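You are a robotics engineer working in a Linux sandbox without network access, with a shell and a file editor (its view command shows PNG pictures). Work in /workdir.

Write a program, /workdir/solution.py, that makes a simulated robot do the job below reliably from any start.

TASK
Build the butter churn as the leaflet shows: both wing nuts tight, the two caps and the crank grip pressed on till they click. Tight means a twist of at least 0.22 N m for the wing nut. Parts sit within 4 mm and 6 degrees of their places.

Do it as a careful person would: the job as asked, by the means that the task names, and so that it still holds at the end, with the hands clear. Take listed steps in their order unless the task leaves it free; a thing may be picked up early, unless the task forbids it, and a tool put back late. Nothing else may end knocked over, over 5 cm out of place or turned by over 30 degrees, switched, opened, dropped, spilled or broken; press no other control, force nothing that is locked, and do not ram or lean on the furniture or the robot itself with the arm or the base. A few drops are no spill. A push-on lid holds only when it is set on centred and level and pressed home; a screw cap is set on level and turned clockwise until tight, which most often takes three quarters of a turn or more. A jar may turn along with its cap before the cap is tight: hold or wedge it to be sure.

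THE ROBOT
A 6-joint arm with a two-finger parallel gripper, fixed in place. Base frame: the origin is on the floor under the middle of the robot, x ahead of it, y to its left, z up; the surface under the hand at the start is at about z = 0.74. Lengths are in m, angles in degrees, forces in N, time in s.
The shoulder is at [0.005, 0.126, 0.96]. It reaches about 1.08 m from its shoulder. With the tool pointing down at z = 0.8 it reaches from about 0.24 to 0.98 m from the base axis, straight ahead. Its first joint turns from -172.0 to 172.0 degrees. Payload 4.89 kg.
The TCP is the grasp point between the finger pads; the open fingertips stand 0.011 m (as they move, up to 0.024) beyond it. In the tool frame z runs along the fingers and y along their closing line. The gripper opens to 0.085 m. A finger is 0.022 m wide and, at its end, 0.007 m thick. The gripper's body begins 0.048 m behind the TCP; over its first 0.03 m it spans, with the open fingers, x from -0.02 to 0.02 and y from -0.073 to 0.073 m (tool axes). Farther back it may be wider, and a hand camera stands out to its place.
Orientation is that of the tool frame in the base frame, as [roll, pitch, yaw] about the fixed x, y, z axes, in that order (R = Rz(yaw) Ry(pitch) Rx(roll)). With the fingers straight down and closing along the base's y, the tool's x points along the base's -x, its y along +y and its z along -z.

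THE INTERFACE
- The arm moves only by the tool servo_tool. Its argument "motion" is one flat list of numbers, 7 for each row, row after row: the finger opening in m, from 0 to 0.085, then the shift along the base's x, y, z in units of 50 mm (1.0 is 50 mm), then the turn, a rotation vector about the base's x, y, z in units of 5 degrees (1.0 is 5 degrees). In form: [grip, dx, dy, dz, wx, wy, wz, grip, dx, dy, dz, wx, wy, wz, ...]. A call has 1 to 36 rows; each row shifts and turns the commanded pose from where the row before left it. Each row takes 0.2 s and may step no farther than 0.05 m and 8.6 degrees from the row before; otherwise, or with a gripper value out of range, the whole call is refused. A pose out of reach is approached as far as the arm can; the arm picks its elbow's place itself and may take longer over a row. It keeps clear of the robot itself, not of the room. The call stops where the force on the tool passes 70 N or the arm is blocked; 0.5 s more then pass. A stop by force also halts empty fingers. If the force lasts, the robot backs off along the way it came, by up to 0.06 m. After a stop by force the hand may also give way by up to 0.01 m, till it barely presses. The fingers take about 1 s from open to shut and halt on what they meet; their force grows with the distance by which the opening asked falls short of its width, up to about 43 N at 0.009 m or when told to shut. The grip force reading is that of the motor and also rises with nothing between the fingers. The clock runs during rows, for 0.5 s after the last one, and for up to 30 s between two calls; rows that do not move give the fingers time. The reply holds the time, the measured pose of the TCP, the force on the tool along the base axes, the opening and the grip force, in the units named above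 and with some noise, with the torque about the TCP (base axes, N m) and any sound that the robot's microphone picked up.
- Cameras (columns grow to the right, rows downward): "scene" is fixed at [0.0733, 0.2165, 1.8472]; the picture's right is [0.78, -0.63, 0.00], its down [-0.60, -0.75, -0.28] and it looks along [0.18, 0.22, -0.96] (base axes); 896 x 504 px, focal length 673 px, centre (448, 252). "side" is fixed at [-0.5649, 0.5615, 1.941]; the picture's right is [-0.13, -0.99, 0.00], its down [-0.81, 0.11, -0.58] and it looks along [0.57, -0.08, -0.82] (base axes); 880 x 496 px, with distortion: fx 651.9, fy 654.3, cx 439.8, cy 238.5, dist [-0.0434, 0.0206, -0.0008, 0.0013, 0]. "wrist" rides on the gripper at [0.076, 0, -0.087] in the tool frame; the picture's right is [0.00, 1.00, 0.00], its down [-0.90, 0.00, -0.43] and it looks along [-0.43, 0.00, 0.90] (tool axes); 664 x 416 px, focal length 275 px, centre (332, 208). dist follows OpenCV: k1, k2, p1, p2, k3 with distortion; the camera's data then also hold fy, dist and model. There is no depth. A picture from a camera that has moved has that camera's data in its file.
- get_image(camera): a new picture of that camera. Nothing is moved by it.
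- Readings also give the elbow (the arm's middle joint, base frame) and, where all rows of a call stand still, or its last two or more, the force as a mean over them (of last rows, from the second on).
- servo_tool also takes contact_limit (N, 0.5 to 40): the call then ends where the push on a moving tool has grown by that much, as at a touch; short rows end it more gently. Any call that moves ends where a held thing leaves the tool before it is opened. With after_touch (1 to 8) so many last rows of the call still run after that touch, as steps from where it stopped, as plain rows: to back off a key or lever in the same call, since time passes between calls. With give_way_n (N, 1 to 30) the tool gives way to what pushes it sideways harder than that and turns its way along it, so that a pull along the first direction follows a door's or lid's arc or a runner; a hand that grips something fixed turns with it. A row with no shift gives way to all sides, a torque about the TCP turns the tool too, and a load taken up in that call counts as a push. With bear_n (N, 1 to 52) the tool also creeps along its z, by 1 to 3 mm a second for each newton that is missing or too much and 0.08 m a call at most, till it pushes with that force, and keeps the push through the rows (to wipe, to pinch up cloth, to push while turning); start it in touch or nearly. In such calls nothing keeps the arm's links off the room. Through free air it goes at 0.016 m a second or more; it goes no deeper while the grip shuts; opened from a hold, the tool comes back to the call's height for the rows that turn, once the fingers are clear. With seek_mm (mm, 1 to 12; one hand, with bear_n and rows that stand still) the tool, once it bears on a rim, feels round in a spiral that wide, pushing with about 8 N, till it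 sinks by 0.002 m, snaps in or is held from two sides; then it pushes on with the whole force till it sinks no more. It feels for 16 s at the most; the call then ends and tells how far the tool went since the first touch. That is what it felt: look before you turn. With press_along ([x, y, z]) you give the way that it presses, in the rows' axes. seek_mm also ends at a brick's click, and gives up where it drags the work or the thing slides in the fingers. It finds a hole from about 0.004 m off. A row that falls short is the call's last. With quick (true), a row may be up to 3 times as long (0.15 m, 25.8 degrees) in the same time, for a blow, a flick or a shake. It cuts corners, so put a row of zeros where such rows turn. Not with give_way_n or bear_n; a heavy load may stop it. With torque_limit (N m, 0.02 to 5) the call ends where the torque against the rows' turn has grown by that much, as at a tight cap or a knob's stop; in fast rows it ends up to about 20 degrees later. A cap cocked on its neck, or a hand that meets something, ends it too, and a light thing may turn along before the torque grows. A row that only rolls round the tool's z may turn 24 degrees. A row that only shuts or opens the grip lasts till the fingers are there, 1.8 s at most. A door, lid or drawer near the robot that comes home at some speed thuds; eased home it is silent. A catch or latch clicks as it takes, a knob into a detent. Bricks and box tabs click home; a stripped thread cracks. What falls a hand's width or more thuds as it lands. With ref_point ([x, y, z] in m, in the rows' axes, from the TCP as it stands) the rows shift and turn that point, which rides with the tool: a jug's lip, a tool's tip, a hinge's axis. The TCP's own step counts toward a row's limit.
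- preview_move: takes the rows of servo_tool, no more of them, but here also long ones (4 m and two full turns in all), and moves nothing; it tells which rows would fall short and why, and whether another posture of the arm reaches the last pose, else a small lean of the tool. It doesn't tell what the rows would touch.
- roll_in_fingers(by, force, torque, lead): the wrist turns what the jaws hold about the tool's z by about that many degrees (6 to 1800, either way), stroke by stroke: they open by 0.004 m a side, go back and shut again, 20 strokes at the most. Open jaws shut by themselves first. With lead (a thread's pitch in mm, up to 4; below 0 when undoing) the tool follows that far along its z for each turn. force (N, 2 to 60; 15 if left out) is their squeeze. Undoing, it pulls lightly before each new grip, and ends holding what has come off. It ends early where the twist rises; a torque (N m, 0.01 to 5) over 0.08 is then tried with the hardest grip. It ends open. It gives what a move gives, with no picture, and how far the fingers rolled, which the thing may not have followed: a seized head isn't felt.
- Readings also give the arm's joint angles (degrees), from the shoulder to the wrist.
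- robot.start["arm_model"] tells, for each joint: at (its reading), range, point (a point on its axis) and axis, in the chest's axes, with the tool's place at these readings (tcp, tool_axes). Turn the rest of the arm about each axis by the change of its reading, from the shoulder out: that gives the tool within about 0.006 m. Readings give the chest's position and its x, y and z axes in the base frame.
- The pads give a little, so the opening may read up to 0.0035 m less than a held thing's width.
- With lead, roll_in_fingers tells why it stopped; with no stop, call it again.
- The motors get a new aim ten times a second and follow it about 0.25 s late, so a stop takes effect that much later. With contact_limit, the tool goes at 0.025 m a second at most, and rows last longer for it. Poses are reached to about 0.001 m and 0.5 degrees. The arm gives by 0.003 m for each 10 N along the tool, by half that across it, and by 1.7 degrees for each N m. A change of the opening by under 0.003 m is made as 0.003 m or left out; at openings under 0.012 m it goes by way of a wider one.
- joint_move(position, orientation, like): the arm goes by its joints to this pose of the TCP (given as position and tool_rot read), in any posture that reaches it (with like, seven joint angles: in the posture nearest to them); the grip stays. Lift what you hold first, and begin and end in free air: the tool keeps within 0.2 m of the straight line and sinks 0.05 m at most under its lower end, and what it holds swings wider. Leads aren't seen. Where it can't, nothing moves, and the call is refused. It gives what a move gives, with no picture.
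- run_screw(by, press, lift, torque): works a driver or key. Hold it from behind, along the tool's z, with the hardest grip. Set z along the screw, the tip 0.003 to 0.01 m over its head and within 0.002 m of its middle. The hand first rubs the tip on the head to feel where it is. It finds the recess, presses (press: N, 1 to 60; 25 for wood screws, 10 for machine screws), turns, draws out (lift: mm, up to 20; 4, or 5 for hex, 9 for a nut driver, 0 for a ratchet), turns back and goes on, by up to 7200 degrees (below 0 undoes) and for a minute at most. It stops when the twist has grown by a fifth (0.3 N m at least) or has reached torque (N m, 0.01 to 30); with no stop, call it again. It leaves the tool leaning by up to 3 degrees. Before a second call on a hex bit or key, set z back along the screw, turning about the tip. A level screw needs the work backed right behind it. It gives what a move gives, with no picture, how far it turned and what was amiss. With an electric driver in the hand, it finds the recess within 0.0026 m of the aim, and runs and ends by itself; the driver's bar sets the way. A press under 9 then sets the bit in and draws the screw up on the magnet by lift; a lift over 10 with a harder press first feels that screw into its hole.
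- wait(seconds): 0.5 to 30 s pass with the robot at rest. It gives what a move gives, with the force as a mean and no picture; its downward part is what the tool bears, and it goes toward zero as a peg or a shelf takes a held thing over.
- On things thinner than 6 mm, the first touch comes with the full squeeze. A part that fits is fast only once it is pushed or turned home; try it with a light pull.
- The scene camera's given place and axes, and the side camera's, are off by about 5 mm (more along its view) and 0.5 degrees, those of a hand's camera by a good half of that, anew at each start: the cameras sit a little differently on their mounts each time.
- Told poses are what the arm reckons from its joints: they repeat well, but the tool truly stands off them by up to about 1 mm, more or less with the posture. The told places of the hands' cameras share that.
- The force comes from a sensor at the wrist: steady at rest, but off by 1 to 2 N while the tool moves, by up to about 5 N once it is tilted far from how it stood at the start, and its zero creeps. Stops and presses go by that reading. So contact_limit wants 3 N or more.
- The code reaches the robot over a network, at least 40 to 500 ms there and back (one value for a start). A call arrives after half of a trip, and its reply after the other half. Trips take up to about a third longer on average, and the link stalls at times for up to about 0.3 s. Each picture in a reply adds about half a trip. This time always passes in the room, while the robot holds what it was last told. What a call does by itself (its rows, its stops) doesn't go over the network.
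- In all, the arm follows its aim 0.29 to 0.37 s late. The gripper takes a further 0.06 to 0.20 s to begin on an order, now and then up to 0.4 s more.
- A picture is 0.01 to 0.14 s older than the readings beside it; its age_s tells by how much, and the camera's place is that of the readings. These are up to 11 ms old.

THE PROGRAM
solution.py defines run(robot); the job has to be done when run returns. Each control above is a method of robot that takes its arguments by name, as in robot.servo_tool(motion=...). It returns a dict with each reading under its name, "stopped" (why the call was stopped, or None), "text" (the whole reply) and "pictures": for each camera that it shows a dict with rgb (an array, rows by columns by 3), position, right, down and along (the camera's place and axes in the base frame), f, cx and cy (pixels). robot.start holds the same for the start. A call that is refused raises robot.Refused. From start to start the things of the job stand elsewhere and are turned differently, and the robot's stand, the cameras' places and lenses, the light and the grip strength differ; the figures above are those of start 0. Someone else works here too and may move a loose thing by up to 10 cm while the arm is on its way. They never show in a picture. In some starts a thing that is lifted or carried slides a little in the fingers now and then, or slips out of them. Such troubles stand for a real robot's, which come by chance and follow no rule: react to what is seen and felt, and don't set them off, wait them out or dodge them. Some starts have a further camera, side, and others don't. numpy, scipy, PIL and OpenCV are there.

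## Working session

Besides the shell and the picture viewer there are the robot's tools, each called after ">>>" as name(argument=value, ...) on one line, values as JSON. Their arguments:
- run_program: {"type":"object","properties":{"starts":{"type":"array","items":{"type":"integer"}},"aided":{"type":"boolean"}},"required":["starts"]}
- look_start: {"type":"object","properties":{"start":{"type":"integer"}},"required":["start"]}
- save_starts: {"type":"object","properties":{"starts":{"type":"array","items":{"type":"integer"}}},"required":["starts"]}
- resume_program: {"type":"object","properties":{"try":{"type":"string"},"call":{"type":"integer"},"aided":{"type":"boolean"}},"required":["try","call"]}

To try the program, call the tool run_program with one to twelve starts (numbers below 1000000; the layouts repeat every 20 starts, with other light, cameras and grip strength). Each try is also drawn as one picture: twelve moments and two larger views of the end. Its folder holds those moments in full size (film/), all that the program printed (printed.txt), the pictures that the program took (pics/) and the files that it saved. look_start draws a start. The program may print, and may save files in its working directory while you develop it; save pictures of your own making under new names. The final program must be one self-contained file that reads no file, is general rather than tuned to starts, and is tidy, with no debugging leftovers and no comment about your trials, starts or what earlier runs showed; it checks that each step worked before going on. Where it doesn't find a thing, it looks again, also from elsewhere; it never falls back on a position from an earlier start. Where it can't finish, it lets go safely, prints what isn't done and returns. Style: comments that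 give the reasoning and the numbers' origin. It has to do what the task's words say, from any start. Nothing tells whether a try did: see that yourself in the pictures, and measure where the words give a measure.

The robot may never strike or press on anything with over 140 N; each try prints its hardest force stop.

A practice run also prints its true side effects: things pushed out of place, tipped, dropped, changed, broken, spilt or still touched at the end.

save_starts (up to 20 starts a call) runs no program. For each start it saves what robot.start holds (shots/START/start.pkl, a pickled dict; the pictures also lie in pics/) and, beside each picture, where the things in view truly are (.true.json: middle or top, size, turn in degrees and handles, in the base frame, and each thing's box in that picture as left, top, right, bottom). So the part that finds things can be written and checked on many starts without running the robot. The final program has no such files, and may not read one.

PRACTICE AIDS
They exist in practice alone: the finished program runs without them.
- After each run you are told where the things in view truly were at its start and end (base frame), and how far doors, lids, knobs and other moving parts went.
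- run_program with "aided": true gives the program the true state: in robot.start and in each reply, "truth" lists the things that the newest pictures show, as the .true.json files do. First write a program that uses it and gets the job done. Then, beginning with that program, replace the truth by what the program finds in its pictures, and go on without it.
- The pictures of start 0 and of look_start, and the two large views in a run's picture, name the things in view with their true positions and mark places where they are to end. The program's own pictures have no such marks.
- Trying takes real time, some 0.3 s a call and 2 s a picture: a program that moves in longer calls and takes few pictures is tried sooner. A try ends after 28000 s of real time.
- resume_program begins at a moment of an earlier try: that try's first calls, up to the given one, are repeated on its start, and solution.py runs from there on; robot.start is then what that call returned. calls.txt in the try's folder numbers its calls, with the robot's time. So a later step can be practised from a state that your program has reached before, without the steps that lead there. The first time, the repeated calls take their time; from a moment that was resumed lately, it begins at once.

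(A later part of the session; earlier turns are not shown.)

>>> run_program(starts=[0,2,5,7,8,11,12,15,16,17,18,19])

```text
start 0: the program ran to its end; ended at 1103 s after 526 calls; force stops 0; side effects: none; picture: runs/027_start0/film.png
truly, at the start (base frame, m): churn stand middle [0.273, 0.418, 0.83], turned -34.0 degrees; rubber seat middle [0.174, 0.703, 0.754], turned -31.0 degrees; churn pot middle [0.042, 0.778, 0.796], turned -31.0 degrees; square shaft middle [0.098, 0.51, 0.83], turned -31.0 degrees; wooden dasher middle [0.035, 0.56, 0.754], turned -31.0 degrees; wooden dasher middle [0.114, 0.613, 0.754], turned -31.0 degrees; wooden spacer middle [0.359, 0.209, 0.754], turned -43.0 degrees; splash lid middle [-0.044, 0.642, 0.754], turned -31.0 degrees; churn bridge middle [0.587, 0.285, 0.777], turned -43.0 degrees; flanged bush middle [0.403, 0.256, 0.75], turned -43.0 degrees; small gear middle [0.41, 0.161, 0.756], turned -43.0 degrees; thrust washer middle [0.454, 0.209, 0.754], turned -43.0 degrees; crank wheel middle [0.519, 0.08, 0.761], turned -43.0 degrees; wing nut middle [0.458, 0.308, 0.753], turned 27.0 degrees; wing nut middle [0.51, 0.273, 0.753], turned 27.0 degrees; shaft cap middle [0.506, 0.181, 0.751], turned -43.0 degrees
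truly, at the end (base frame, m): churn stand middle [0.273, 0.417, 0.83], turned -35.0 degrees; rubber seat middle [0.274, 0.417, 0.766], turned -137.0 degrees; churn pot middle [0.273, 0.417, 0.821], turned -106.0 degrees; square shaft middle [0.274, 0.417, 0.859], turned -123.0 degrees; wooden dasher middle [0.274, 0.417, 0.845], turned -35.0 degrees; wooden dasher middle [0.273, 0.417, 0.805], turned -35.0 degrees; wooden spacer middle [0.274, 0.417, 0.825], turned -20.0 degrees; splash lid middle [0.273, 0.416, 0.878], turned -65.0 degrees; churn bridge middle [0.259, 0.396, 0.921], turned -35.0 degrees; flanged bush middle [0.274, 0.417, 0.906], turned -19.0 degrees; small gear middle [0.275, 0.418, 0.924], turned -33.0 degrees; thrust washer middle [0.243, 0.374, 0.91], turned -12.0 degrees; crank wheel middle [0.244, 0.374, 0.929], turned -35.0 degrees; wing nut middle [0.343, 0.369, 0.917], turned 135.0 degrees; wing nut middle [0.203, 0.466, 0.917], turned 130.0 degrees; shaft cap middle [0.274, 0.417, 0.944], turned -2.0 degrees
The churn is built.

start 2: the program ran to its end; ended at 1244 s after 535 calls; force stops 0; side effects: none; picture: runs/027_start2/film.png
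truly, at the start (base frame, m): churn stand middle [0.55, 0.506, 0.83], turned -48.0 degrees; rubber seat middle [0.426, 0.688, 0.754], turned -45.0 degrees; churn pot middle [0.315, 0.792, 0.796], turned -45.0 degrees; square shaft middle [0.306, 0.518, 0.83], turned -45.0 degrees; wooden dasher middle [0.257, 0.582, 0.754], turned -45.0 degrees; wooden dasher middle [0.346, 0.615, 0.754], turned -45.0 degrees; wooden spacer middle [0.607, 0.254, 0.754], turned -51.0 degrees; splash lid middle [0.2, 0.681, 0.754], turned -45.0 degrees; churn bridge middle [0.849, 0.371, 0.777], turned 152.0 degrees; flanged bush middle [0.657, 0.295, 0.75], turned -51.0 degrees; small gear middle [0.652, 0.2, 0.756], turned -51.0 degrees; thrust washer middle [0.702, 0.241, 0.754], turned -51.0 degrees; crank wheel middle [0.749, 0.105, 0.761], turned -51.0 degrees; wing nut middle [0.719, 0.339, 0.753], turned 19.0 degrees; wing nut middle [0.766, 0.297, 0.753], turned 19.0 degrees; shaft cap middle [0.75, 0.206, 0.751], turned -51.0 degrees
truly, at the end (base frame, m): churn stand middle [0.549, 0.506, 0.83], turned -48.0 degrees; rubber seat middle [0.549, 0.507, 0.766], turned -134.0 degrees; churn pot middle [0.549, 0.506, 0.821], turned -120.0 degrees; square shaft middle [0.55, 0.508, 0.86], turned -139.0 degrees; wooden dasher middle [0.55, 0.507, 0.845], turned -49.0 degrees; wooden dasher middle [0.55, 0.507, 0.805], turned -50.0 degrees; wooden spacer middle [0.55, 0.507, 0.825], turned -12.0 degrees; splash lid middle [0.549, 0.506, 0.878], turned -78.0 degrees; churn bridge middle [0.531, 0.491, 0.921], turned -48.0 degrees; flanged bush middle [0.551, 0.507, 0.906], turned -39.0 degrees; small gear middle [0.551, 0.508, 0.924], turned -55.0 degrees; thrust washer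 middle [0.511, 0.473, 0.91], turned -19.0 degrees; crank wheel middle [0.511, 0.473, 0.929], turned -44.0 degrees; wing nut middle [0.606, 0.443, 0.917], turned 108.0 degrees; wing nut middle [0.493, 0.57, 0.918], turned -92.0 degrees; shaft cap middle [0.551, 0.509, 0.944], turned -24.0 degrees
The churn is built.

start 5: the program ran to its end; ended at 1212 s after 551 calls; force stops 0; side effects: none; picture: runs/027_start5/film.png
truly, at the start (base frame, m): churn stand middle [0.439, 0.519, 0.83], turned -29.0 degrees; rubber seat middle [0.332, 0.738, 0.754], turned -42.0 degrees; churn pot middle [0.215, 0.866, 0.796], turned -43.0 degrees; square shaft middle [0.22, 0.563, 0.83], turned -42.0 degrees; wooden dasher middle [0.167, 0.624, 0.754], turned -42.0 degrees; wooden dasher middle [0.255, 0.662, 0.754], turned -42.0 degrees; wooden spacer middle [0.49, 0.279, 0.754], turned -52.0 degrees; splash lid middle [0.106, 0.721, 0.754], turned -42.0 degrees; churn bridge middle [0.8, 0.362, 0.773], turned 144.0 degrees; flanged bush middle [0.541, 0.319, 0.75], turned -52.0 degrees; small gear middle [0.533, 0.224, 0.756], turned -52.0 degrees; thrust washer middle [0.585, 0.264, 0.754], turned -52.0 degrees; crank wheel middle [0.628, 0.127, 0.761], turned -52.0 degrees; wing nut middle [0.604, 0.362, 0.753], turned 18.0 degrees; wing nut middle [0.65, 0.319, 0.753], turned 18.0 degrees; shaft cap middle [0.632, 0.229, 0.751], turned -52.0 degrees
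truly, at the end (base frame, m): churn stand middle [0.439, 0.519, 0.83], turned -29.0 degrees; rubber seat middle [0.439, 0.519, 0.766], turned -126.0 degrees; churn pot middle [0.439, 0.518, 0.821], turned -112.0 degrees; square shaft middle [0.441, 0.519, 0.86], turned -119.0 degrees; wooden dasher middle [0.44, 0.519, 0.845], turned -30.0 degrees; wooden dasher middle [0.44, 0.519, 0.805], turned -29.0 degrees; wooden spacer middle [0.44, 0.519, 0.825], turned -9.0 degrees; splash lid middle [0.44, 0.518, 0.878], turned -55.0 degrees; churn bridge middle [0.428, 0.497, 0.921], turned -29.0 degrees; flanged bush middle [0.441, 0.519, 0.906], turned -21.0 degrees; small gear middle [0.442, 0.519, 0.924], turned -28.0 degrees; thrust washer middle [0.415, 0.473, 0.91], turned -21.0 degrees; crank wheel middle [0.415, 0.473, 0.929], turned -33.0 degrees; wing nut middle [0.365, 0.56, 0.917], turned 131.0 degrees; wing nut middle [0.513, 0.478, 0.917], turned 135.0 degrees; shaft cap middle [0.442, 0.519, 0.944], turned -7.0 degrees
The churn is built.

start 7: the program ran to its end; ended at 1223 s after 537 calls; force stops 0; side effects: none; picture: runs/027_start7/film.png
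truly, at the start (base frame, m): churn stand middle [0.263, 0.489, 0.83], turned -50.0 degrees; rubber seat middle [0.188, 0.774, 0.754], turned -36.0 degrees; churn pot middle [0.062, 0.86, 0.796], turned -36.0 degrees; square shaft middle [0.096, 0.588, 0.83], turned -36.0 degrees; wooden dasher middle [0.037, 0.643, 0.754], turned -36.0 degrees; wooden dasher middle [0.12, 0.69, 0.754], turned -36.0 degrees; wooden spacer middle [0.323, 0.282, 0.754], turned -48.0 degrees; splash lid middle [-0.034, 0.732, 0.754], turned -36.0 degrees; churn bridge middle [0.577, 0.429, 0.777], turned 150.0 degrees; flanged bush middle [0.371, 0.325, 0.75], turned -48.0 degrees; small gear middle [0.369, 0.23, 0.756], turned -48.0 degrees; thrust washer middle [0.418, 0.273, 0.754], turned -48.0 degrees; crank wheel middle [0.47, 0.139, 0.761], turned -48.0 degrees; wing nut middle [0.431, 0.371, 0.753], turned 22.0 degrees; wing nut middle [0.479, 0.331, 0.753], turned 22.0 degrees; shaft cap middle [0.467, 0.24, 0.751], turned -48.0 degrees
truly, at the end (base frame, m): churn stand middle [0.263, 0.489, 0.83], turned -51.0 degrees; churn pot middle [0.264, 0.488, 0.821], turned -127.0 degrees; square shaft middle [0.263, 0.489, 0.859], turned -135.0 degrees; wooden dasher middle [0.263, 0.489, 0.845], turned -48.0 degrees; wooden dasher middle [0.264, 0.489, 0.805], turned -46.0 degrees; wooden spacer middle [0.264, 0.489, 0.825], turned -42.0 degrees; splash lid middle [0.264, 0.488, 0.878], turned -85.0 degrees; churn bridge middle [0.244, 0.473, 0.921], turned -51.0 degrees; flanged bush middle [0.263, 0.489, 0.906], turned -68.0 degrees; small gear middle [0.263, 0.49, 0.924], turned -48.0 degrees; thrust washer middle [0.223, 0.456, 0.91], turned -35.0 degrees; crank wheel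 middle [0.223, 0.456, 0.929], turned -51.0 degrees; wing nut middle [0.317, 0.423, 0.917], turned 115.0 degrees; wing nut middle [0.209, 0.554, 0.917], turned 113.0 degrees; shaft cap middle [0.263, 0.489, 0.944], turned -38.0 degrees; axle cap middle [0.223, 0.456, 0.944], turned -8.0 degrees
The churn is built.

start 8: the program ran to its end; ended at 1396 s after 527 calls; force stops 0; side effects: none; picture: runs/027_start8/film.png
truly, at the start (base frame, m): churn stand middle [0.278, 0.528, 0.83], turned -50.0 degrees; rubber seat middle [0.214, 0.759, 0.754], turned -45.0 degrees; churn pot middle [0.095, 0.878, 0.796], turned 180.0 degrees; square shaft middle [0.094, 0.589, 0.83], turned -45.0 degrees; wooden dasher middle [0.045, 0.653, 0.754], turned -45.0 degrees; wooden dasher middle [0.134, 0.686, 0.754], turned -45.0 degrees; wooden spacer middle [0.395, 0.275, 0.754], turned -38.0 degrees; splash lid middle [-0.012, 0.752, 0.754], turned -45.0 degrees; churn bridge middle [0.657, 0.428, 0.777], turned 122.0 degrees; flanged bush middle [0.434, 0.326, 0.75], turned -38.0 degrees; small gear middle [0.45, 0.232, 0.756], turned -38.0 degrees; thrust washer middle [0.49, 0.284, 0.754], turned -38.0 degrees; crank wheel middle [0.566, 0.161, 0.761], turned -38.0 degrees; wing nut middle [0.484, 0.383, 0.753], turned 32.0 degrees; wing nut middle [0.539, 0.353, 0.753], turned 32.0 degrees; shaft cap middle [0.544, 0.261, 0.751], turned -38.0 degrees
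truly, at the end (base frame, m): churn stand middle [0.278, 0.528, 0.83], turned -50.0 degrees; rubber seat middle [0.277, 0.528, 0.766], turned -164.0 degrees; churn pot middle [0.278, 0.527, 0.821], turned 90.0 degrees; square shaft middle [0.278, 0.528, 0.86], turned -143.0 degrees; wooden dasher middle [0.278, 0.529, 0.845], turned -53.0 degrees; wooden dasher middle [0.278, 0.528, 0.805], turned -53.0 degrees; wooden spacer middle [0.278, 0.528, 0.825], turned -30.0 degrees; splash lid middle [0.278, 0.527, 0.878], turned -95.0 degrees; churn bridge middle [0.259, 0.512, 0.921], turned -50.0 degrees; flanged bush middle [0.278, 0.529, 0.906], turned -30.0 degrees; small gear middle [0.278, 0.529, 0.924], turned -55.0 degrees; thrust washer middle [0.238, 0.495, 0.91], turned -26.0 degrees; crank wheel middle [0.238, 0.495, 0.929], turned -45.0 degrees; wing nut middle [0.223, 0.593, 0.917], turned 117.0 degrees; wing nut middle [0.333, 0.463, 0.917], turned 117.0 degrees; shaft cap middle [0.278, 0.529, 0.944], turned -27.0 degrees
The churn is built.

start 11: the program ran to its end; ended at 1297 s after 536 calls; force stops 0; side effects: none; picture: runs/027_start11/film.png
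truly, at the start (base frame, m): churn stand middle [0.457, 0.49, 0.83], turned -41.0 degrees; rubber seat middle [0.375, 0.728, 0.754], turned -40.0 degrees; churn pot middle [0.256, 0.823, 0.796], turned -40.0 degrees; square shaft middle [0.269, 0.549, 0.83], turned -40.0 degrees; wooden dasher middle [0.215, 0.609, 0.754], turned -40.0 degrees; wooden dasher middle [0.301, 0.649, 0.754], turned -40.0 degrees; wooden spacer middle [0.486, 0.245, 0.754], turned -47.0 degrees; splash lid middle [0.15, 0.703, 0.754], turned -40.0 degrees; churn bridge middle [0.807, 0.338, 0.774], turned 177.0 degrees; flanged bush middle [0.534, 0.29, 0.75], turned -47.0 degrees; small gear middle [0.534, 0.194, 0.756], turned -47.0 degrees; thrust washer middle [0.582, 0.239, 0.754], turned -47.0 degrees; crank wheel middle [0.638, 0.106, 0.761], turned -47.0 degrees; wing nut middle [0.592, 0.338, 0.753], turned 23.0 degrees; wing nut middle [0.642, 0.299, 0.753], turned 23.0 degrees; shaft cap middle [0.632, 0.208, 0.751], turned -47.0 degrees
truly, at the end (base frame, m): churn stand middle [0.457, 0.49, 0.83], turned -41.0 degrees; rubber seat middle [0.457, 0.49, 0.766], turned -136.0 degrees; churn pot middle [0.456, 0.49, 0.821], turned -107.0 degrees; square shaft middle [0.457, 0.49, 0.86], turned -131.0 degrees; wooden dasher middle [0.457, 0.491, 0.845], turned -41.0 degrees; wooden dasher middle [0.457, 0.491, 0.805], turned -41.0 degrees; wooden spacer middle [0.457, 0.491, 0.825], turned -19.0 degrees; splash lid middle [0.457, 0.49, 0.878], turned -66.0 degrees; churn bridge middle [0.441, 0.472, 0.921], turned -41.0 degrees; flanged bush middle [0.458, 0.491, 0.906], turned -27.0 degrees; small gear middle [0.458, 0.491, 0.924], turned -41.0 degrees; thrust washer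 middle [0.423, 0.451, 0.91], turned -16.0 degrees; crank wheel middle [0.423, 0.451, 0.929], turned -40.0 degrees; wing nut middle [0.393, 0.546, 0.917], turned 124.0 degrees; wing nut middle [0.521, 0.435, 0.917], turned 129.0 degrees; shaft cap middle [0.458, 0.491, 0.944], turned -26.0 degrees
The churn is built.

start 12: the program ran to its end; ended at 1248 s after 561 calls; force stops 0; side effects: none; picture: runs/027_start12/film.png
truly, at the start (base frame, m): churn stand middle [0.35, 0.504, 0.83], turned -60.0 degrees; rubber seat middle [0.241, 0.71, 0.754], turned -45.0 degrees; churn pot middle [0.13, 0.814, 0.796], turned -45.0 degrees; square shaft middle [0.121, 0.541, 0.83], turned -45.0 degrees; wooden dasher middle [0.071, 0.604, 0.754], turned -45.0 degrees; wooden dasher middle [0.161, 0.638, 0.754], turned -45.0 degrees; wooden spacer middle [0.423, 0.236, 0.754], turned -38.0 degrees; splash lid middle [0.015, 0.703, 0.754], turned -45.0 degrees; churn bridge middle [0.752, 0.334, 0.777], turned 36.0 degrees; flanged bush middle [0.463, 0.287, 0.75], turned -38.0 degrees; small gear middle [0.478, 0.193, 0.756], turned -38.0 degrees; thrust washer middle [0.518, 0.244, 0.754], turned -38.0 degrees; crank wheel middle [0.593, 0.121, 0.761], turned -38.0 degrees; wing nut middle [0.514, 0.343, 0.753], turned 32.0 degrees; wing nut middle [0.569, 0.312, 0.753], turned 32.0 degrees; shaft cap middle [0.572, 0.22, 0.751], turned -38.0 degrees
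truly, at the end (base frame, m): churn stand middle [0.35, 0.504, 0.83], turned -60.0 degrees; rubber seat middle [0.35, 0.504, 0.766], turned -162.0 degrees; churn pot middle [0.349, 0.504, 0.821], turned -147.0 degrees; square shaft middle [0.35, 0.504, 0.859], turned -143.0 degrees; wooden dasher middle [0.351, 0.504, 0.845], turned -53.0 degrees; wooden dasher middle [0.35, 0.504, 0.805], turned -53.0 degrees; wooden spacer middle [0.35, 0.504, 0.825], turned -31.0 degrees; splash lid middle [0.35, 0.504, 0.878], turned -106.0 degrees; churn bridge middle [0.328, 0.492, 0.921], turned -60.0 degrees; flanged bush middle [0.35, 0.505, 0.906], turned 9.0 degrees; small gear middle [0.351, 0.505, 0.924], turned -47.0 degrees; thrust washer middle [0.305, 0.479, 0.91], turned -40.0 degrees; crank wheel middle [0.305, 0.479, 0.929], turned -68.0 degrees; wing nut middle [0.392, 0.43, 0.917], turned 106.0 degrees; wing nut middle [0.308, 0.578, 0.917], turned 106.0 degrees; shaft cap middle [0.351, 0.505, 0.944], turned -18.0 degrees
The flanged bush: the fingers met something on their way down.
The flanged bush: the fingers have missed it.
The flanged bush: the fingers met something on their way down.
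The wing nut is no longer where it was.
The churn is built.

start 15: the program ran to its end; ended at 173 s after 79 calls; force stops 0; side effects: none; picture: runs/027_start15/film.png
truly, at the start (base frame, m): churn stand middle [0.356, 0.588, 0.83], turned -35.0 degrees; rubber seat middle [0.285, 0.833, 0.754], turned -43.0 degrees; churn pot middle [0.183, 0.947, 0.796], turned 85.0 degrees; square shaft middle [0.17, 0.66, 0.83], turned -43.0 degrees; wooden dasher middle [0.119, 0.722, 0.754], turned -43.0 degrees; wooden dasher middle [0.207, 0.758, 0.754], turned -43.0 degrees; wooden spacer middle [0.431, 0.389, 0.754], turned -45.0 degrees; splash lid middle [0.059, 0.82, 0.754], turned -43.0 degrees; churn bridge middle [0.76, 0.454, 0.777], turned -141.0 degrees; flanged bush middle [0.477, 0.434, 0.75], turned -45.0 degrees; small gear middle [0.48, 0.339, 0.756], turned -45.0 degrees; thrust washer middle [0.526, 0.385, 0.754], turned -45.0 degrees; crank wheel middle [0.585, 0.253, 0.761], turned -45.0 degrees; wing nut middle [0.534, 0.483, 0.753], turned 25.0 degrees; wing nut middle [0.584, 0.446, 0.753], turned 25.0 degrees; shaft cap middle [0.577, 0.354, 0.751], turned -45.0 degrees
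truly, at the end (base frame, m): churn stand middle [0.356, 0.588, 0.83], turned -35.0 degrees; rubber seat middle [0.356, 0.587, 0.766], turned -133.0 degrees; churn pot middle [0.183, 0.947, 0.796], turned 85.0 degrees; square shaft middle [0.17, 0.66, 0.83], turned -43.0 degrees; wooden dasher middle [0.119, 0.722, 0.754], turned -43.0 degrees; wooden dasher middle [0.207, 0.758, 0.754], turned -43.0 degrees; wooden spacer middle [0.431, 0.389, 0.754], turned -45.0 degrees; splash lid middle [0.059, 0.82, 0.754], turned -43.0 degrees; churn bridge middle [0.76, 0.454, 0.777], turned -141.0 degrees; flanged bush middle [0.477, 0.434, 0.75], turned -45.0 degrees; small gear middle [0.48, 0.339, 0.756], turned -45.0 degrees; thrust washer middle [0.526, 0.385, 0.754], turned -45.0 degrees; crank wheel middle [0.585, 0.253, 0.761], turned -45.0 degrees; wing nut middle [0.534, 0.483, 0.753], turned 25.0 degrees; wing nut middle [0.584, 0.446, 0.753], turned 25.0 degrees; shaft cap middle [0.577, 0.354, 0.751], turned -45.0 degrees
The pot: the arm fell short of its aim.
The pot: the arm fell short of its aim.
The pot: the arm fell short of its aim.
The pot: the arm fell short of its aim.
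The pot: the arm fell short of its aim.
Given up: the pot could not be built in. Not built in: pot, shaft, dasher, spacer, dasher, splash lid, bridge, thrust washer, flanged bush, wing nut, wing nut, small gear, crank wheel, black cap, yellow cap, crank grip.

start 16: the program ran to its end; ended at 1276 s after 559 calls; force stops 0; side effects: none; picture: runs/027_start16/film.png
truly, at the start (base frame, m): churn stand middle [0.363, 0.368, 0.83], turned -57.0 degrees; rubber seat middle [0.245, 0.58, 0.754], turned -42.0 degrees; churn pot middle [0.147, 0.692, 0.796], turned -15.0 degrees; square shaft middle [0.133, 0.406, 0.83], turned -42.0 degrees; wooden dasher middle [0.08, 0.467, 0.754], turned -42.0 degrees; wooden dasher middle [0.169, 0.504, 0.754], turned -42.0 degrees; wooden spacer middle [0.426, 0.143, 0.754], turned -47.0 degrees; splash lid middle [0.019, 0.563, 0.754], turned -42.0 degrees; churn bridge middle [0.66, 0.202, 0.777], turned -47.0 degrees; flanged bush middle [0.474, 0.187, 0.75], turned -47.0 degrees; small gear middle [0.473, 0.092, 0.756], turned -47.0 degrees; thrust washer middle [0.521, 0.136, 0.754], turned -47.0 degrees; crank wheel middle [0.576, 0.002, 0.761], turned -47.0 degrees; wing nut middle [0.532, 0.234, 0.753], turned 23.0 degrees; wing nut middle [0.582, 0.195, 0.753], turned 23.0 degrees; shaft cap middle [0.571, 0.104, 0.751], turned -47.0 degrees
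truly, at the end (base frame, m): churn stand middle [0.363, 0.368, 0.83], turned -57.0 degrees; rubber seat middle [0.363, 0.368, 0.766], turned -154.0 degrees; churn pot middle [0.363, 0.368, 0.821], turned -113.0 degrees; square shaft middle [0.364, 0.369, 0.86], turned -148.0 degrees; wooden dasher middle [0.363, 0.368, 0.805], turned -56.0 degrees; wooden dasher middle [0.364, 0.368, 0.845], turned -58.0 degrees; wooden spacer middle [0.363, 0.368, 0.825], turned -20.0 degrees; splash lid middle [0.364, 0.368, 0.878], turned -93.0 degrees; churn bridge middle [0.342, 0.355, 0.921], turned -57.0 degrees; flanged bush middle [0.363, 0.369, 0.906], turned -31.0 degrees; small gear middle [0.364, 0.369, 0.924], turned -54.0 degrees; thrust washer middle [0.32, 0.341, 0.91], turned -34.0 degrees; crank wheel middle [0.32, 0.341, 0.929], turned -61.0 degrees; wing nut middle [0.409, 0.296, 0.917], turned 105.0 degrees; wing nut middle [0.317, 0.44, 0.917], turned 96.0 degrees; shaft cap middle [0.365, 0.37, 0.944], turned -30.0 degrees
The shaft: it won't go onto its seat.
The wing nut: it has moved.
The wing nut is no longer where it was.
The churn is built.

start 17: the program ran to its end; ended at 193 s after 42 calls; force stops 0; side effects: none; picture: runs/027_start17/film.png
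truly, at the start (base frame, m): churn stand middle [0.425, 0.49, 0.83], turned -44.0 degrees; rubber seat middle [0.309, 0.735, 0.754], turned -36.0 degrees; churn pot middle [0.183, 0.821, 0.796], turned -36.0 degrees; square shaft middle [0.216, 0.549, 0.83], turned -36.0 degrees; wooden dasher middle [0.157, 0.605, 0.754], turned -36.0 degrees; wooden dasher middle [0.241, 0.651, 0.754], turned -36.0 degrees; wooden spacer middle [0.457, 0.199, 0.754], turned -38.0 degrees; splash lid middle [0.086, 0.694, 0.754], turned -36.0 degrees; churn bridge middle [0.762, 0.222, 0.777], turned -35.0 degrees; flanged bush middle [0.497, 0.25, 0.75], turned -38.0 degrees; small gear middle [0.511, 0.155, 0.756], turned -38.0 degrees; thrust washer middle [0.552, 0.206, 0.754], turned -38.0 degrees; crank wheel middle [0.626, 0.083, 0.761], turned -38.0 degrees; wing nut middle [0.548, 0.305, 0.753], turned 32.0 degrees; wing nut middle [0.602, 0.274, 0.753], turned 32.0 degrees; shaft cap middle [0.606, 0.182, 0.751], turned -38.0 degrees
truly, at the end (base frame, m): churn stand middle [0.425, 0.49, 0.83], turned -44.0 degrees; rubber seat middle [0.309, 0.735, 0.754], turned -36.0 degrees; churn pot middle [0.183, 0.821, 0.796], turned -36.0 degrees; square shaft middle [0.216, 0.549, 0.83], turned -36.0 degrees; wooden dasher middle [0.157, 0.605, 0.754], turned -36.0 degrees; wooden dasher middle [0.241, 0.651, 0.754], turned -36.0 degrees; wooden spacer middle [0.457, 0.199, 0.754], turned -38.0 degrees; splash lid middle [0.086, 0.694, 0.754], turned -36.0 degrees; churn bridge middle [0.762, 0.222, 0.777], turned -35.0 degrees; flanged bush middle [0.497, 0.25, 0.75], turned -38.0 degrees; small gear middle [0.511, 0.155, 0.756], turned -38.0 degrees; thrust washer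 middle [0.552, 0.206, 0.754], turned -38.0 degrees; crank wheel middle [0.626, 0.083, 0.761], turned -38.0 degrees; wing nut middle [0.548, 0.305, 0.753], turned 32.0 degrees; wing nut middle [0.602, 0.274, 0.753], turned 32.0 degrees; shaft cap middle [0.606, 0.182, 0.751], turned -38.0 degrees
Given up: the stand is nowhere to be seen. Not built in: rubber seat, pot, shaft, dasher, spacer, dasher, splash lid, bridge, thrust washer, flanged bush, wing nut, wing nut, small gear, crank wheel, black cap, yellow cap, crank grip.

start 18: the program ran to its end; ended at 1324 s after 536 calls; force stops 0; side effects: none; picture: runs/027_start18/film.png
truly, at the start (base frame, m): churn stand middle [0.338, 0.557, 0.83], turned -56.0 degrees; rubber seat middle [0.218, 0.779, 0.754], turned -40.0 degrees; churn pot middle [0.099, 0.873, 0.796], turned -40.0 degrees; square shaft middle [0.114, 0.6, 0.83], turned -40.0 degrees; wooden dasher middle [0.059, 0.659, 0.754], turned -40.0 degrees; wooden dasher middle [0.145, 0.7, 0.754], turned -40.0 degrees; wooden spacer middle [0.383, 0.337, 0.754], turned -53.0 degrees; splash lid middle [-0.006, 0.752, 0.754], turned -40.0 degrees; churn bridge middle [0.741, 0.337, 0.776], turned 39.0 degrees; flanged bush middle [0.435, 0.376, 0.75], turned -53.0 degrees; small gear middle [0.426, 0.281, 0.756], turned -53.0 degrees; thrust washer middle [0.477, 0.321, 0.754], turned -53.0 degrees; crank wheel middle [0.519, 0.183, 0.761], turned -53.0 degrees; wing nut middle [0.498, 0.418, 0.753], turned 17.0 degrees; wing nut middle [0.543, 0.375, 0.753], turned 17.0 degrees; shaft cap middle [0.524, 0.284, 0.751], turned -53.0 degrees
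truly, at the end (base frame, m): churn stand middle [0.337, 0.557, 0.83], turned -56.0 degrees; rubber seat middle [0.337, 0.557, 0.766], turned 164.0 degrees; churn pot middle [0.337, 0.556, 0.821], turned -136.0 degrees; square shaft middle [0.337, 0.557, 0.859], turned -147.0 degrees; wooden dasher middle [0.337, 0.557, 0.845], turned -57.0 degrees; wooden dasher middle [0.337, 0.557, 0.805], turned -57.0 degrees; wooden spacer middle [0.336, 0.558, 0.825], turned -55.0 degrees; splash lid middle [0.337, 0.556, 0.878], turned -96.0 degrees; churn bridge middle [0.316, 0.543, 0.921], turned -56.0 degrees; flanged bush middle [0.337, 0.557, 0.906], turned -64.0 degrees; small gear middle [0.337, 0.558, 0.924], turned -56.0 degrees; thrust washer middle [0.293, 0.527, 0.91], turned -47.0 degrees; crank wheel middle [0.294, 0.528, 0.929], turned -56.0 degrees; wing nut middle [0.384, 0.486, 0.917], turned 108.0 degrees; wing nut middle [0.29, 0.628, 0.917], turned 110.0 degrees; shaft cap middle [0.337, 0.558, 0.944], turned -48.0 degrees
The churn is built.

start 19: the program ran to its end; ended at 478 s after 178 calls; force stops 0; side effects: none; picture: runs/027_start19/film.png
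truly, at the start (base frame, m): churn stand middle [0.259, 0.468, 0.83], turned -53.0 degrees; rubber seat middle [0.179, 0.723, 0.754], turned -45.0 degrees; churn pot middle [0.083, 0.837, 0.796], turned 82.0 degrees; square shaft middle [0.059, 0.554, 0.83], turned -45.0 degrees; wooden dasher middle [0.009, 0.617, 0.754], turned -45.0 degrees; wooden dasher middle [0.099, 0.651, 0.754], turned -45.0 degrees; wooden spacer middle [0.357, 0.242, 0.754], turned -40.0 degrees; splash lid middle [-0.047, 0.716, 0.754], turned -45.0 degrees; churn bridge middle [0.667, 0.284, 0.777], turned 151.0 degrees; flanged bush middle [0.399, 0.292, 0.75], turned -40.0 degrees; small gear middle [0.411, 0.197, 0.756], turned -40.0 degrees; thrust washer middle [0.453, 0.246, 0.754], turned -40.0 degrees; crank wheel middle [0.523, 0.121, 0.761], turned -40.0 degrees; wing nut middle [0.452, 0.345, 0.753], turned 30.0 degrees; wing nut middle [0.506, 0.313, 0.753], turned 30.0 degrees; shaft cap middle [0.506, 0.221, 0.751], turned -40.0 degrees
truly, at the end (base frame, m): churn stand middle [0.259, 0.468, 0.83], turned -53.0 degrees; rubber seat middle [0.26, 0.467, 0.766], turned -170.0 degrees; churn pot middle [0.26, 0.467, 0.821], turned -7.0 degrees; square shaft middle [0.059, 0.553, 0.83], turned -45.0 degrees; wooden dasher middle [0.009, 0.617, 0.754], turned -45.0 degrees; wooden dasher middle [0.099, 0.651, 0.754], turned -45.0 degrees; wooden spacer middle [0.357, 0.242, 0.754], turned -40.0 degrees; splash lid middle [-0.047, 0.716, 0.754], turned -45.0 degrees; churn bridge middle [0.667, 0.284, 0.777], turned 151.0 degrees; flanged bush middle [0.399, 0.292, 0.75], turned -40.0 degrees; small gear middle [0.411, 0.197, 0.756], turned -40.0 degrees; thrust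 washer middle [0.453, 0.246, 0.754], turned -40.0 degrees; crank wheel middle [0.523, 0.121, 0.761], turned -40.0 degrees; wing nut middle [0.452, 0.345, 0.753], turned 30.0 degrees; wing nut middle [0.506, 0.313, 0.753], turned 30.0 degrees; shaft cap middle [0.506, 0.221, 0.751], turned -40.0 degrees
The shaft: it won't go onto its seat.
The shaft: it won't go onto its seat.
The shaft: it won't go onto its seat.
The shaft: it won't go onto its seat.
The shaft: it won't go onto its seat.
Given up: the shaft could not be built in. Not built in: shaft, dasher, spacer, dasher, splash lid, bridge, thrust washer, flanged bush, wing nut, wing nut, small gear, crank wheel, black cap, yellow cap, crank grip.
```

```bash
cd /workdir; python3 dev/stats.py 027 1 | cut -c1-200 | grep -v "'pick') [0-9]* min"; echo; awk '/^== 1 /{f=1} f' runs/027_start15/log.txt | cut -c1-260 | head -14
```

```text
slide 027_start12 90 bridge 0.19 0.74 [-1.25  0.13 -7.3  -0.16  9.48  0.22]
027_start12 9 !! The flanged bush: the fingers met something on their way down.
027_start12 9 !! The flanged bush: the fingers have missed it.
027_start12 9 !! The flanged bush: the fingers met something on their way down.
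027_start12 11 !! The wing nut is no longer where it was.
027_start15 1 !! The pot: the arm fell short of its aim.
027_start15 1 !! The pot: the arm fell short of its aim.
027_start15 1 !! The pot: the arm fell short of its aim.
027_start15 1 !! The pot: the arm fell short of its aim.
027_start15 1 !! The pot: the arm fell short of its aim.
027_start15 1 !! Given up: the pot could not be built in. Not built in: pot, shaft, dasher, spacer, dasher, splash lid, bridge, thrust washer, flanged bush, wing nut, wing nut, small g
slide 027_start16 6 rubber seat 0.27 0.60 [-3.05  0.19 -4.28 -8.36  1.19 -0.02]
027_start16 2 !! The shaft: it won't go onto its seat.
027_start16 10 !! The wing nut: it has moved.
027_start16 10 !! The wing nut is no longer where it was.
027_start17  !! Given up: the stand is nowhere to be seen. Not built in: rubber seat, pot, shaft, dasher, spacer, dasher, splash lid, bridge, thrust washer, flanged bush, wing nut, wi
slide 027_start19 28 shaft 0.48 0.70 [ -1.06  -0.08 -10.16  -0.27   0.22   0.21]
slide 027_start19 30 shaft 0.64 0.73 [ 0.78 -0.02 -2.87  0.43 -0.43  0.12]
027_start19 2 !! The shaft: it won't go onto its seat.
027_start19 2 !! The shaft: it won't go onto its seat.
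027_start19 2 !! The shaft: it won't go onto its seat.
027_start19 2 !! The shaft: it won't go onto its seat.
027_start19 2 !! The shaft: it won't go onto its seat.
027_start19 2 !! Given up: the shaft could not be built in. Not built in: shaft, dasher, spacer, dasher, splash lid, bridge, thrust washer, flanged bush, wing nut, wing nut, small gear
slide 027_start5 21 pot 0.49 0.65 [ 0.02 -0.02 -0.1  -0.01 -0.02  0.  ]
('0', 'check_hold', 'rubber seat') min [(0.27, 'start16', '5'), (0.43, 'start16', '3'), (0.46, 'start16', '4')] med 0.6
('0', 'line_up', 'stand') min [(0.38, 'start0', '10'), (0.42, 'start2', '10'), (0.47, 'start19', '10')] med 0.59
('6', 'line_up', 'shaft') min [(0.0, 'start0', '82'), (0.0, 'start11', '82'), (0.0, 'start12', '82')] med 0.59
('7', 'check_hold', 'bridge') min [(0.19, 'start12', '89'), (0.62, 'start12', '87'), (0.63, 'start0', '87')] med 0.67
('10', 'find', 'wing nut') min [(0.13, 'start16', '129'), (0.55, 'start8', '120'), (0.59, 'start5', '120')] med 0.73
('10', 'pick', 'wing nut') min [(0.0, 'start16', '128'), (0.36, 'start16', '127'), (0.53, 'start2', '122')] med 0.58
('10', 'check_hold', 'wing nut') min [(0.35, 'start16', '135'), (0.39, 'start7', '125'), (0.41, 'start2', '128')] med 0.46
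('10', 'line_up', 'stand') min [(0.44, 'start16', '140'), (0.48, 'start0', '130'), (0.48, 'start12', '139')] med 0.62
('11', 'find', 'wing nut') min [(0.0, 'start12', '141'), (0.56, 'start7', '132'), (0.57, 'start12', '142')] med 0.64
('11', 'check_hold', 'wing nut') min [(0.4, 'start18', '140'), (0.42, 'start16', '145'), (0.42, 'start16', '147')] med 0.49
('11', 'line_up', 'stand') min [(0.43, 'start0', '142'), (0.43, 'start5', '142'), (0.63, 'start8', '142')] med 0.75
('11', 'confirm', 'wing nut') min [(0.32, 'start2', '143'), (0.38, 'start2', '144'), (0.57, 'start0', '143')] med 0.58
('12', 'line_up', 'shaft') min [(0.24, 'start16', '164'), (0.35, 'start18', '154'), (0.36, 'start7', '154')] med 0.53
('0', 'lower') 11 min -0.1 med 0.2 max [(0.3, 'start7'), (1.5, 'start16')]
('1', 'lower') 10 min -0.0 med 0.4 max [(0.8, 'start16'), (1.0, 'start2')]
('2', 'lower') 28 min 0.5 med 2.3 max [(3.0, 'start16'), (3.0, 'start16')]
('3', 'lower') 26 min -0.4 med 0.2 max [(0.6, 'start16'), (0.7, 'start5')]
('4', 'lower') 18 min -0.5 med 0.1 max [(0.4, 'start16'), (0.4, 'start18')]
('5', 'lower') 18 min -0.4 med -0.0 max [(0.5, 'start11'), (0.8, 'start5')]
('6', 'lower') 19 min -0.6 med 0.2 max [(0.7, 'start7'), (2.8, 'start7')]
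('7', 'lower') 18 min -0.3 med 0.5 max [(0.7, 'start5'), (0.8, 'start2')]
('8', 'lower') 18 min -0.5 med 0.0 max [(0.4, 'start16'), (0.5, 'start2')]
('9', 'lower') 18 min -0.3 med 0.2 max [(1.5, 'start2'), (1.9, 'start18')]
('9', 'press') 9 min -0.0 med 2.5 max [(2.8, 'start2'), (2.9, 'start5')]
('10', 'lower') 9 min 1.5 med 2.0 max [(2.3, 'start16'), (2.8, 'start5')]
('11', 'lower') 11 min 1.4 med 2.0 max [(4.8, 'start5'), (5.2, 'start16')]
('12', 'lower') 18 min -0.8 med 0.1 max [(0.5, 'start5'), (0.6, 'start16')]
('13', 'lower') 19 min -0.3 med 0.2 max [(0.5, 'start5'), (8.6, 'start16')]
('14', 'lower') 9 min 1.3 med 1.8 max [(2.2, 'start0'), (2.2, 'start16')]
('14', 'press') 9 min 1.6 med 1.9 max [(2.0, 'start2'), (2.0, 'start7')]
('15', 'lower') 11 min 0.8 med 1.4 max [(8.0, 'start7'), (8.1, 'start8')]
('15', 'press') 9 min 1.3 med 1.9 max [(2.2, 'start5'), (2.6, 'start16')]
('16', 'lower') 12 min 1.3 med 1.5 max [(19.5, 'start7'), (19.7, 'start5')]
('16', 'press') 9 min 0.6 med 1.0 max [(1.0, 'start7'), (1.1, 'start8')]
('2', 'withdraw') 1 min 1.3 med 1.3 max [(1.3, 'start19')]

== 1 call 43 real 437 sim clock: 120.2 clicks 0
##### pot
  12 find pot v[17] 0.66 [182.98 947.11 744.59   0.    -0.    -0.  ] d [ 0.08 -0.43  0.22  0.   -0.    0.  ]
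!! The pot: the arm fell short of its aim.
  13 find pot v[18] 0.65 [182.97 947.02 744.51   0.    -0.    -0.  ] d [-0.01 -0.09 -0.08  0.   -0.   -0.  ]
!! The pot: the arm fell short of its aim.
  14 find pot v[19] 0.67 [182.98 946.91 744.48   0.    -0.    -0.  ] d [ 0.01 -0.11 -0.03  0.   -0.   -0.  ]
!! The pot: the arm fell short of its aim.
  15 find pot v[20] 0.66 [183.25 947.05 744.45   0.    -0.    -0.  ] d [ 0.27  0.14 -0.03  0.   -0.    0.  ]
!! The pot: the arm fell short of its aim.
  16 find pot v[21] 0.67 [182.86 947.04 744.43   0.    -0.    -0.  ] d [-0.39 -0.01 -0.02  0.   -0.   -0.  ]
!! The pot: the arm fell short of its aim.
!! Given up: the pot could not be built in. Not built in: pot, shaft, dasher, spacer, dasher, splash lid, bridge, thrust washer, flanged bush, wing nut, wing nut, small gear, crank wheel, black cap, yellow cap, crank grip.
== end call 79 real 468 sim clock: 172.7 clicks 0
```

```bash
cd /workdir && awk '/^== 2 /{f=1} f' runs/027_start19/log.txt | cut -c1-190 | head -42; echo; awk '/^== 2 /{f=1} /^== 3 /{f=0} f' runs/027_start16/log.txt | cut -c1-190
```

```text
== 2 call 68 real 482 sim clock: 187.4 clicks 0
##### shaft
  24 find shaft v[24] 0.69 [ 58.84 553.72 743.95  -0.     0.    45.9 ] d [-0.36  0.44 -0.05  0.   -0.   -0.83]
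  25 pick shaft v[24, 25] 0.72 [ 58.86 553.7  743.95  -0.    -0.    46.48] d [ 0.02 -0.02 -0.   -0.   -0.    0.58]
  26 pick shaft v[25] 0.73 [ 58.86 553.68 743.95  -0.    -0.    46.53] d [ 0.   -0.02 -0.   -0.   -0.    0.05]
   #74 servo {'contact_limit': 6} [ 58.9 553.7 895.5] yaw 91.6 F [0.1, 0.5, 0.3] T [-0.07, 0.02, 0.03] w 24.1 0.2 
   short pick -0.3 [0.04 0.  ]
  27 check_hold shaft v[26] 0.48 [  -0.04   -0.11 -151.38   -0.1     0.05  -45.28] d [ 0.23 -0.11  0.17 -0.03 -0.02 -0.16]
  28 check_hold shaft v[26] 0.70 [  -1.32   -0.08 -161.72   -0.34    0.29  -44.91] d [ -1.06  -0.08 -10.16  -0.27   0.22   0.21]
  29 check_hold shaft v[27] 0.64 [  -1.67   -0.18 -161.74   -0.47    0.36  -45.02] d [-0.34 -0.1  -0.02 -0.13  0.07 -0.11]
  30 check_hold shaft v[27] 0.73 [  -0.55   -0.1  -164.59    0.08   -0.14  -44.79] d [ 0.78 -0.02 -2.87  0.43 -0.43  0.12]
  31 line_up pot v[27] 0.62 [260.65 466.79 769.03  -0.    -0.   -92.6 ] d [ 0.85  0.17 -0.07 -0.   -0.   -0.  ]
  32 check_hold shaft v[28] 0.74 [  -0.69   -0.07 -164.65    0.01   -0.09  -44.24] d [-0.14  0.03 -0.06 -0.07  0.05  0.55]
  33 check_hold shaft v[28] 0.74 [  -0.47   -0.02 -165.66   -0.13    0.09  -43.86] d [ 0.08  0.09 -1.08 -0.21  0.24  0.92]
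  34 line_up pot v[28] 0.55 [260.5  466.69 769.01  -0.    -0.   -92.6 ] d [-0.15 -0.1  -0.02 -0.   -0.    0.  ]
   #93 servo {'contact_limit': 5} [261.7 466.5 939.8] yaw -8.4 F [-0.3, 0.1, 0.8] T [-0.03, 0.0, 0.05] w 7.9 34.8 ['stopped in row 10: TOUCH']
   short lower 2.6 [0.31 0.01]
   #95 servo {'contact_limit': 5} [261.4 466.3 939.7] yaw -8.4 F [0.0, 0.0, 5.8] T [-0.01, 0.01, 0.03] w 7.9 34.2 
   short lower 2.5 [ 0.01 -0.19]
   #97 servo {'contact_limit': 5} [261.9 466.9 939.7] yaw -8.4 F [-0.4, 0.2, 8.2] T [-0.08, 0.0, 0.02] w 7.9 35.3 
   short lower 2.5 [0.51 0.41]
!! The shaft: it won't go onto its seat.
  35 check_hold shaft v[29] 0.74 [  -1.93   -0.14 -164.63   -0.36    0.27  -44.07] d [-1.25 -0.07  0.02 -0.37  0.36  0.17]
  36 check_hold shaft v[29] 0.75 [  -1.8    -0.13 -165.39   -0.49    0.41  -43.93] d [-1.11 -0.06 -0.74 -0.5   0.5   0.31]
  37 line_up pot v[29] 0.60 [260.63 466.82 768.91  -0.    -0.   -92.6 ] d [ 0.14  0.13 -0.1  -0.   -0.    0.  ]
  38 check_hold shaft v[30] 0.70 [  -1.96   -0.05 -164.65   -0.37    0.36  -44.25] d [-0.03  0.09 -0.02 -0.01  0.09 -0.18]
  39 check_hold shaft v[30] 0.70 [  -1.8    -0.03 -165.69   -0.54    0.55  -44.36] d [ 0.13  0.11 -1.06 -0.19  0.28 -0.28]
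  40 line_up pot v[30] 0.54 [260.55 466.77 768.9   -0.    -0.   -92.6 ] d [-0.08 -0.05 -0.01 -0.   -0.    0.  ]
   #114 servo {'contact_limit': 5} [261.1 466.6 939.9] yaw -8.4 F [-0.4, 0.1, 1.0] T [-0.03, 0.01, 0.04] w 7.9 34.6 ['stopped in row 10: TOUCH']
   short lower 2.8 [ 0.04 -0.07]
   #116 servo {'contact_limit': 5} [261.3 466.8 939.8] yaw -8.4 F [-0.4, -0.1, 6.1] T [-0.07, 0.07, 0.02] w 7.9 35.1 
   short lower 2.7 [0.24 0.13]
   #118 servo {'contact_limit': 5} [261.6 467.4 939.5] yaw -8.4 F [-0.4, 0.3, 7.8] T [-0.04, -0.01, 0.02] w 7.9 34.2 
   short lower 2.4 [0.54 0.73]
!! The shaft: it won't go onto its seat.
  41 check_hold shaft v[31] 0.75 [  -3.5     0.37 -164.72   -0.66    0.89  -44.08] d [-1.54  0.42 -0.07 -0.29  0.53  0.18]
  42 check_hold shaft v[31] 0.76 [  -3.38    0.41 -165.58   -0.81    1.07  -43.9 ] d [-1.42  0.45 -0.92 -0.44  0.71  0.35]
  43 line_up pot v[31] 0.61 [260.74 466.92 768.81  -0.    -0.   -92.6 ] d [ 0.19  0.15 -0.09 -0.   -0.    0.  ]
  44 check_hold shaft v[32] 0.74 [  -3.43    0.18 -164.8    -0.71    0.87  -44.03] d [ 0.07 -0.19 -0.08 -0.05 -0.03  0.04]
  45 check_hold shaft v[32] 0.75 [  -3.24    0.18 -166.02   -0.92    1.09  -44.12] d [ 0.26 -0.19 -1.3  -0.26  0.2  -0.05]
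  46 line_up pot v[32] 0.54 [260.61 466.66 768.8   -0.    -0.   -92.6 ] d [-0.13 -0.26 -0.01 -0.   -0.   -0.  ]
   #129 servo {'contact_limit': 5} [261.1 466.7 939.8] yaw -8.3 F [-0.4, 0.2, 0.9] T [-0.04, 0.01, 0.04] w 7.9 34.6 ['stopped in row 10: TOUCH']

== 2 call 66 real 470 sim clock: 171.5 clicks 0
##### shaft
  24 find shaft v[24] 0.66 [132.75 406.1  743.96  -0.    -0.    47.51] d [-0.15  0.06 -0.04 -0.   -0.   -0.6 ]
  25 pick shaft v[24, 25] 0.61 [132.66 406.18 743.96  -0.    -0.    47.39] d [-0.08  0.08  0.   -0.   -0.   -0.13]
  26 pick shaft v[25] 0.60 [132.57 406.48 743.96  -0.    -0.    47.64] d [-0.09  0.3  -0.   -0.   -0.    0.25]
   #72 servo {'contact_limit': 6} [132.4 406.2 895.9] yaw 92.7 F [0.3, 1.1, 0.3] T [-0.15, 0.04, -0.01] w 24.0 0.1 
   short pick 0.1 [-0.26  0.02]
  27 check_hold shaft v[26] 0.69 [   0.28   -0.06 -151.87    0.05   -0.02  -45.72] d [ 0.31 -0.06  0.16 -0.09 -0.17 -0.41]
  28 check_hold shaft v[26] 0.70 [   0.26   -0.07 -151.9     0.03   -0.01  -46.05] d [ 0.29 -0.07  0.14 -0.11 -0.15 -0.74]
  29 check_hold shaft v[27] 0.68 [   0.33   -0.13 -151.74   -0.01   -0.05  -45.02] d [ 0.05 -0.08  0.14 -0.07 -0.02  0.7 ]
  30 check_hold shaft v[27] 0.68 [   0.33   -0.12 -151.68   -0.     -0.07  -44.54] d [ 0.05 -0.06  0.19 -0.06 -0.04  1.18]
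  31 line_up pot v[27] 0.51 [363.98 367.95 768.68  -0.    -0.   -97.  ] d [ 0.26  0.87 -0.03 -0.   -0.    0.  ]
  32 check_hold shaft v[28] 0.69 [   0.32   -0.21 -151.92   -0.07   -0.09  -44.48] d [-0.01 -0.08 -0.18 -0.05 -0.04  0.54]
  33 check_hold shaft v[28] 0.69 [   0.51   -0.16 -152.89   -0.27    0.15  -44.15] d [ 0.18 -0.02 -1.15 -0.26  0.19  0.86]
  34 line_up pot v[28] 0.49 [363.66 367.5  768.68  -0.    -0.   -97.  ] d [-0.32 -0.45  0.01  0.   -0.    0.  ]
   #83 servo {'contact_limit': 5} [363.4 367.5 927.1] yaw -12.8 F [0.8, 1.2, 0.5] T [-0.18, 0.13, 0.01] w 8.0 30.4 ['stopped in row 10: TOUCH']
   short lower 3.0 [ 0.   -0.02]
   #85 servo {'contact_limit': 5} [363.6 367.6 927.1] yaw -12.8 F [0.5, 0.9, 0.5] T [-0.19, 0.14, 0.0] w 8.0 30.9 ['stopped in row 3: TOUCH']
   short lower 3.0 [0.2  0.07]
   #87 servo {'contact_limit': 5} [363.9 367.8 927.1] yaw -12.8 F [-0.6, 0.0, 6.5] T [-0.17, 0.15, 0.0] w 8.0 30.7 
   short lower 3.0 [0.5  0.28]
!! The shaft: it won't go onto its seat.
  35 check_hold shaft v[29] 0.69 [  -0.47   -0.21 -152.77   -0.06   -0.12  -43.53] d [-0.8   0.   -0.85  0.01 -0.03  0.95]
  36 check_hold shaft v[29] 0.71 [  -0.34   -0.14 -153.69   -0.22    0.07  -42.86] d [-0.67  0.07 -1.77 -0.15  0.16  1.62]
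  37 line_up pot v[29] 0.52 [364.19 367.87 768.62  -0.    -0.   -97.  ] d [ 0.53  0.37 -0.06 -0.   -0.    0.  ]
  38 check_hold shaft v[30] 0.69 [  -0.51   -0.16 -152.94   -0.08   -0.09  -43.31] d [-0.04  0.05 -0.18 -0.02  0.03  0.22]
  39 check_hold shaft v[30] 0.71 [  -0.23   -0.1  -154.23   -0.31    0.19  -43.18] d [ 0.24  0.11 -1.46 -0.25  0.31  0.34]
  40 line_up pot v[30] 0.48 [364.01 367.38 768.62  -0.    -0.   -97.  ] d [-0.19 -0.49  0.   -0.   -0.    0.  ]
   #97 servo {'contact_limit': 5} [365.2 366.5 927.2] yaw -13.7 F [-0.1, -0.5, 3.0] T [0.03, 0.09, 0.0] w 8.0 31.0 
   short lower 2.1 [ 0.7 -0.6]
   #99 servo {'contact_limit': 5} [365.3 367.4 927. ] yaw -13.7 F [0.2, 0.3, 4.2] T [-0.14, 0.1, 0.0] w 8.0 31.4 
   short lower 1.9 [0.8 0.3]
  41 confirm shaft v[31, 32] 0.63 [363.12 367.62 772.42  -3.59   3.19 -61.36] d [-0.89  0.25  0.3  -3.59  3.19 -4.36]
```

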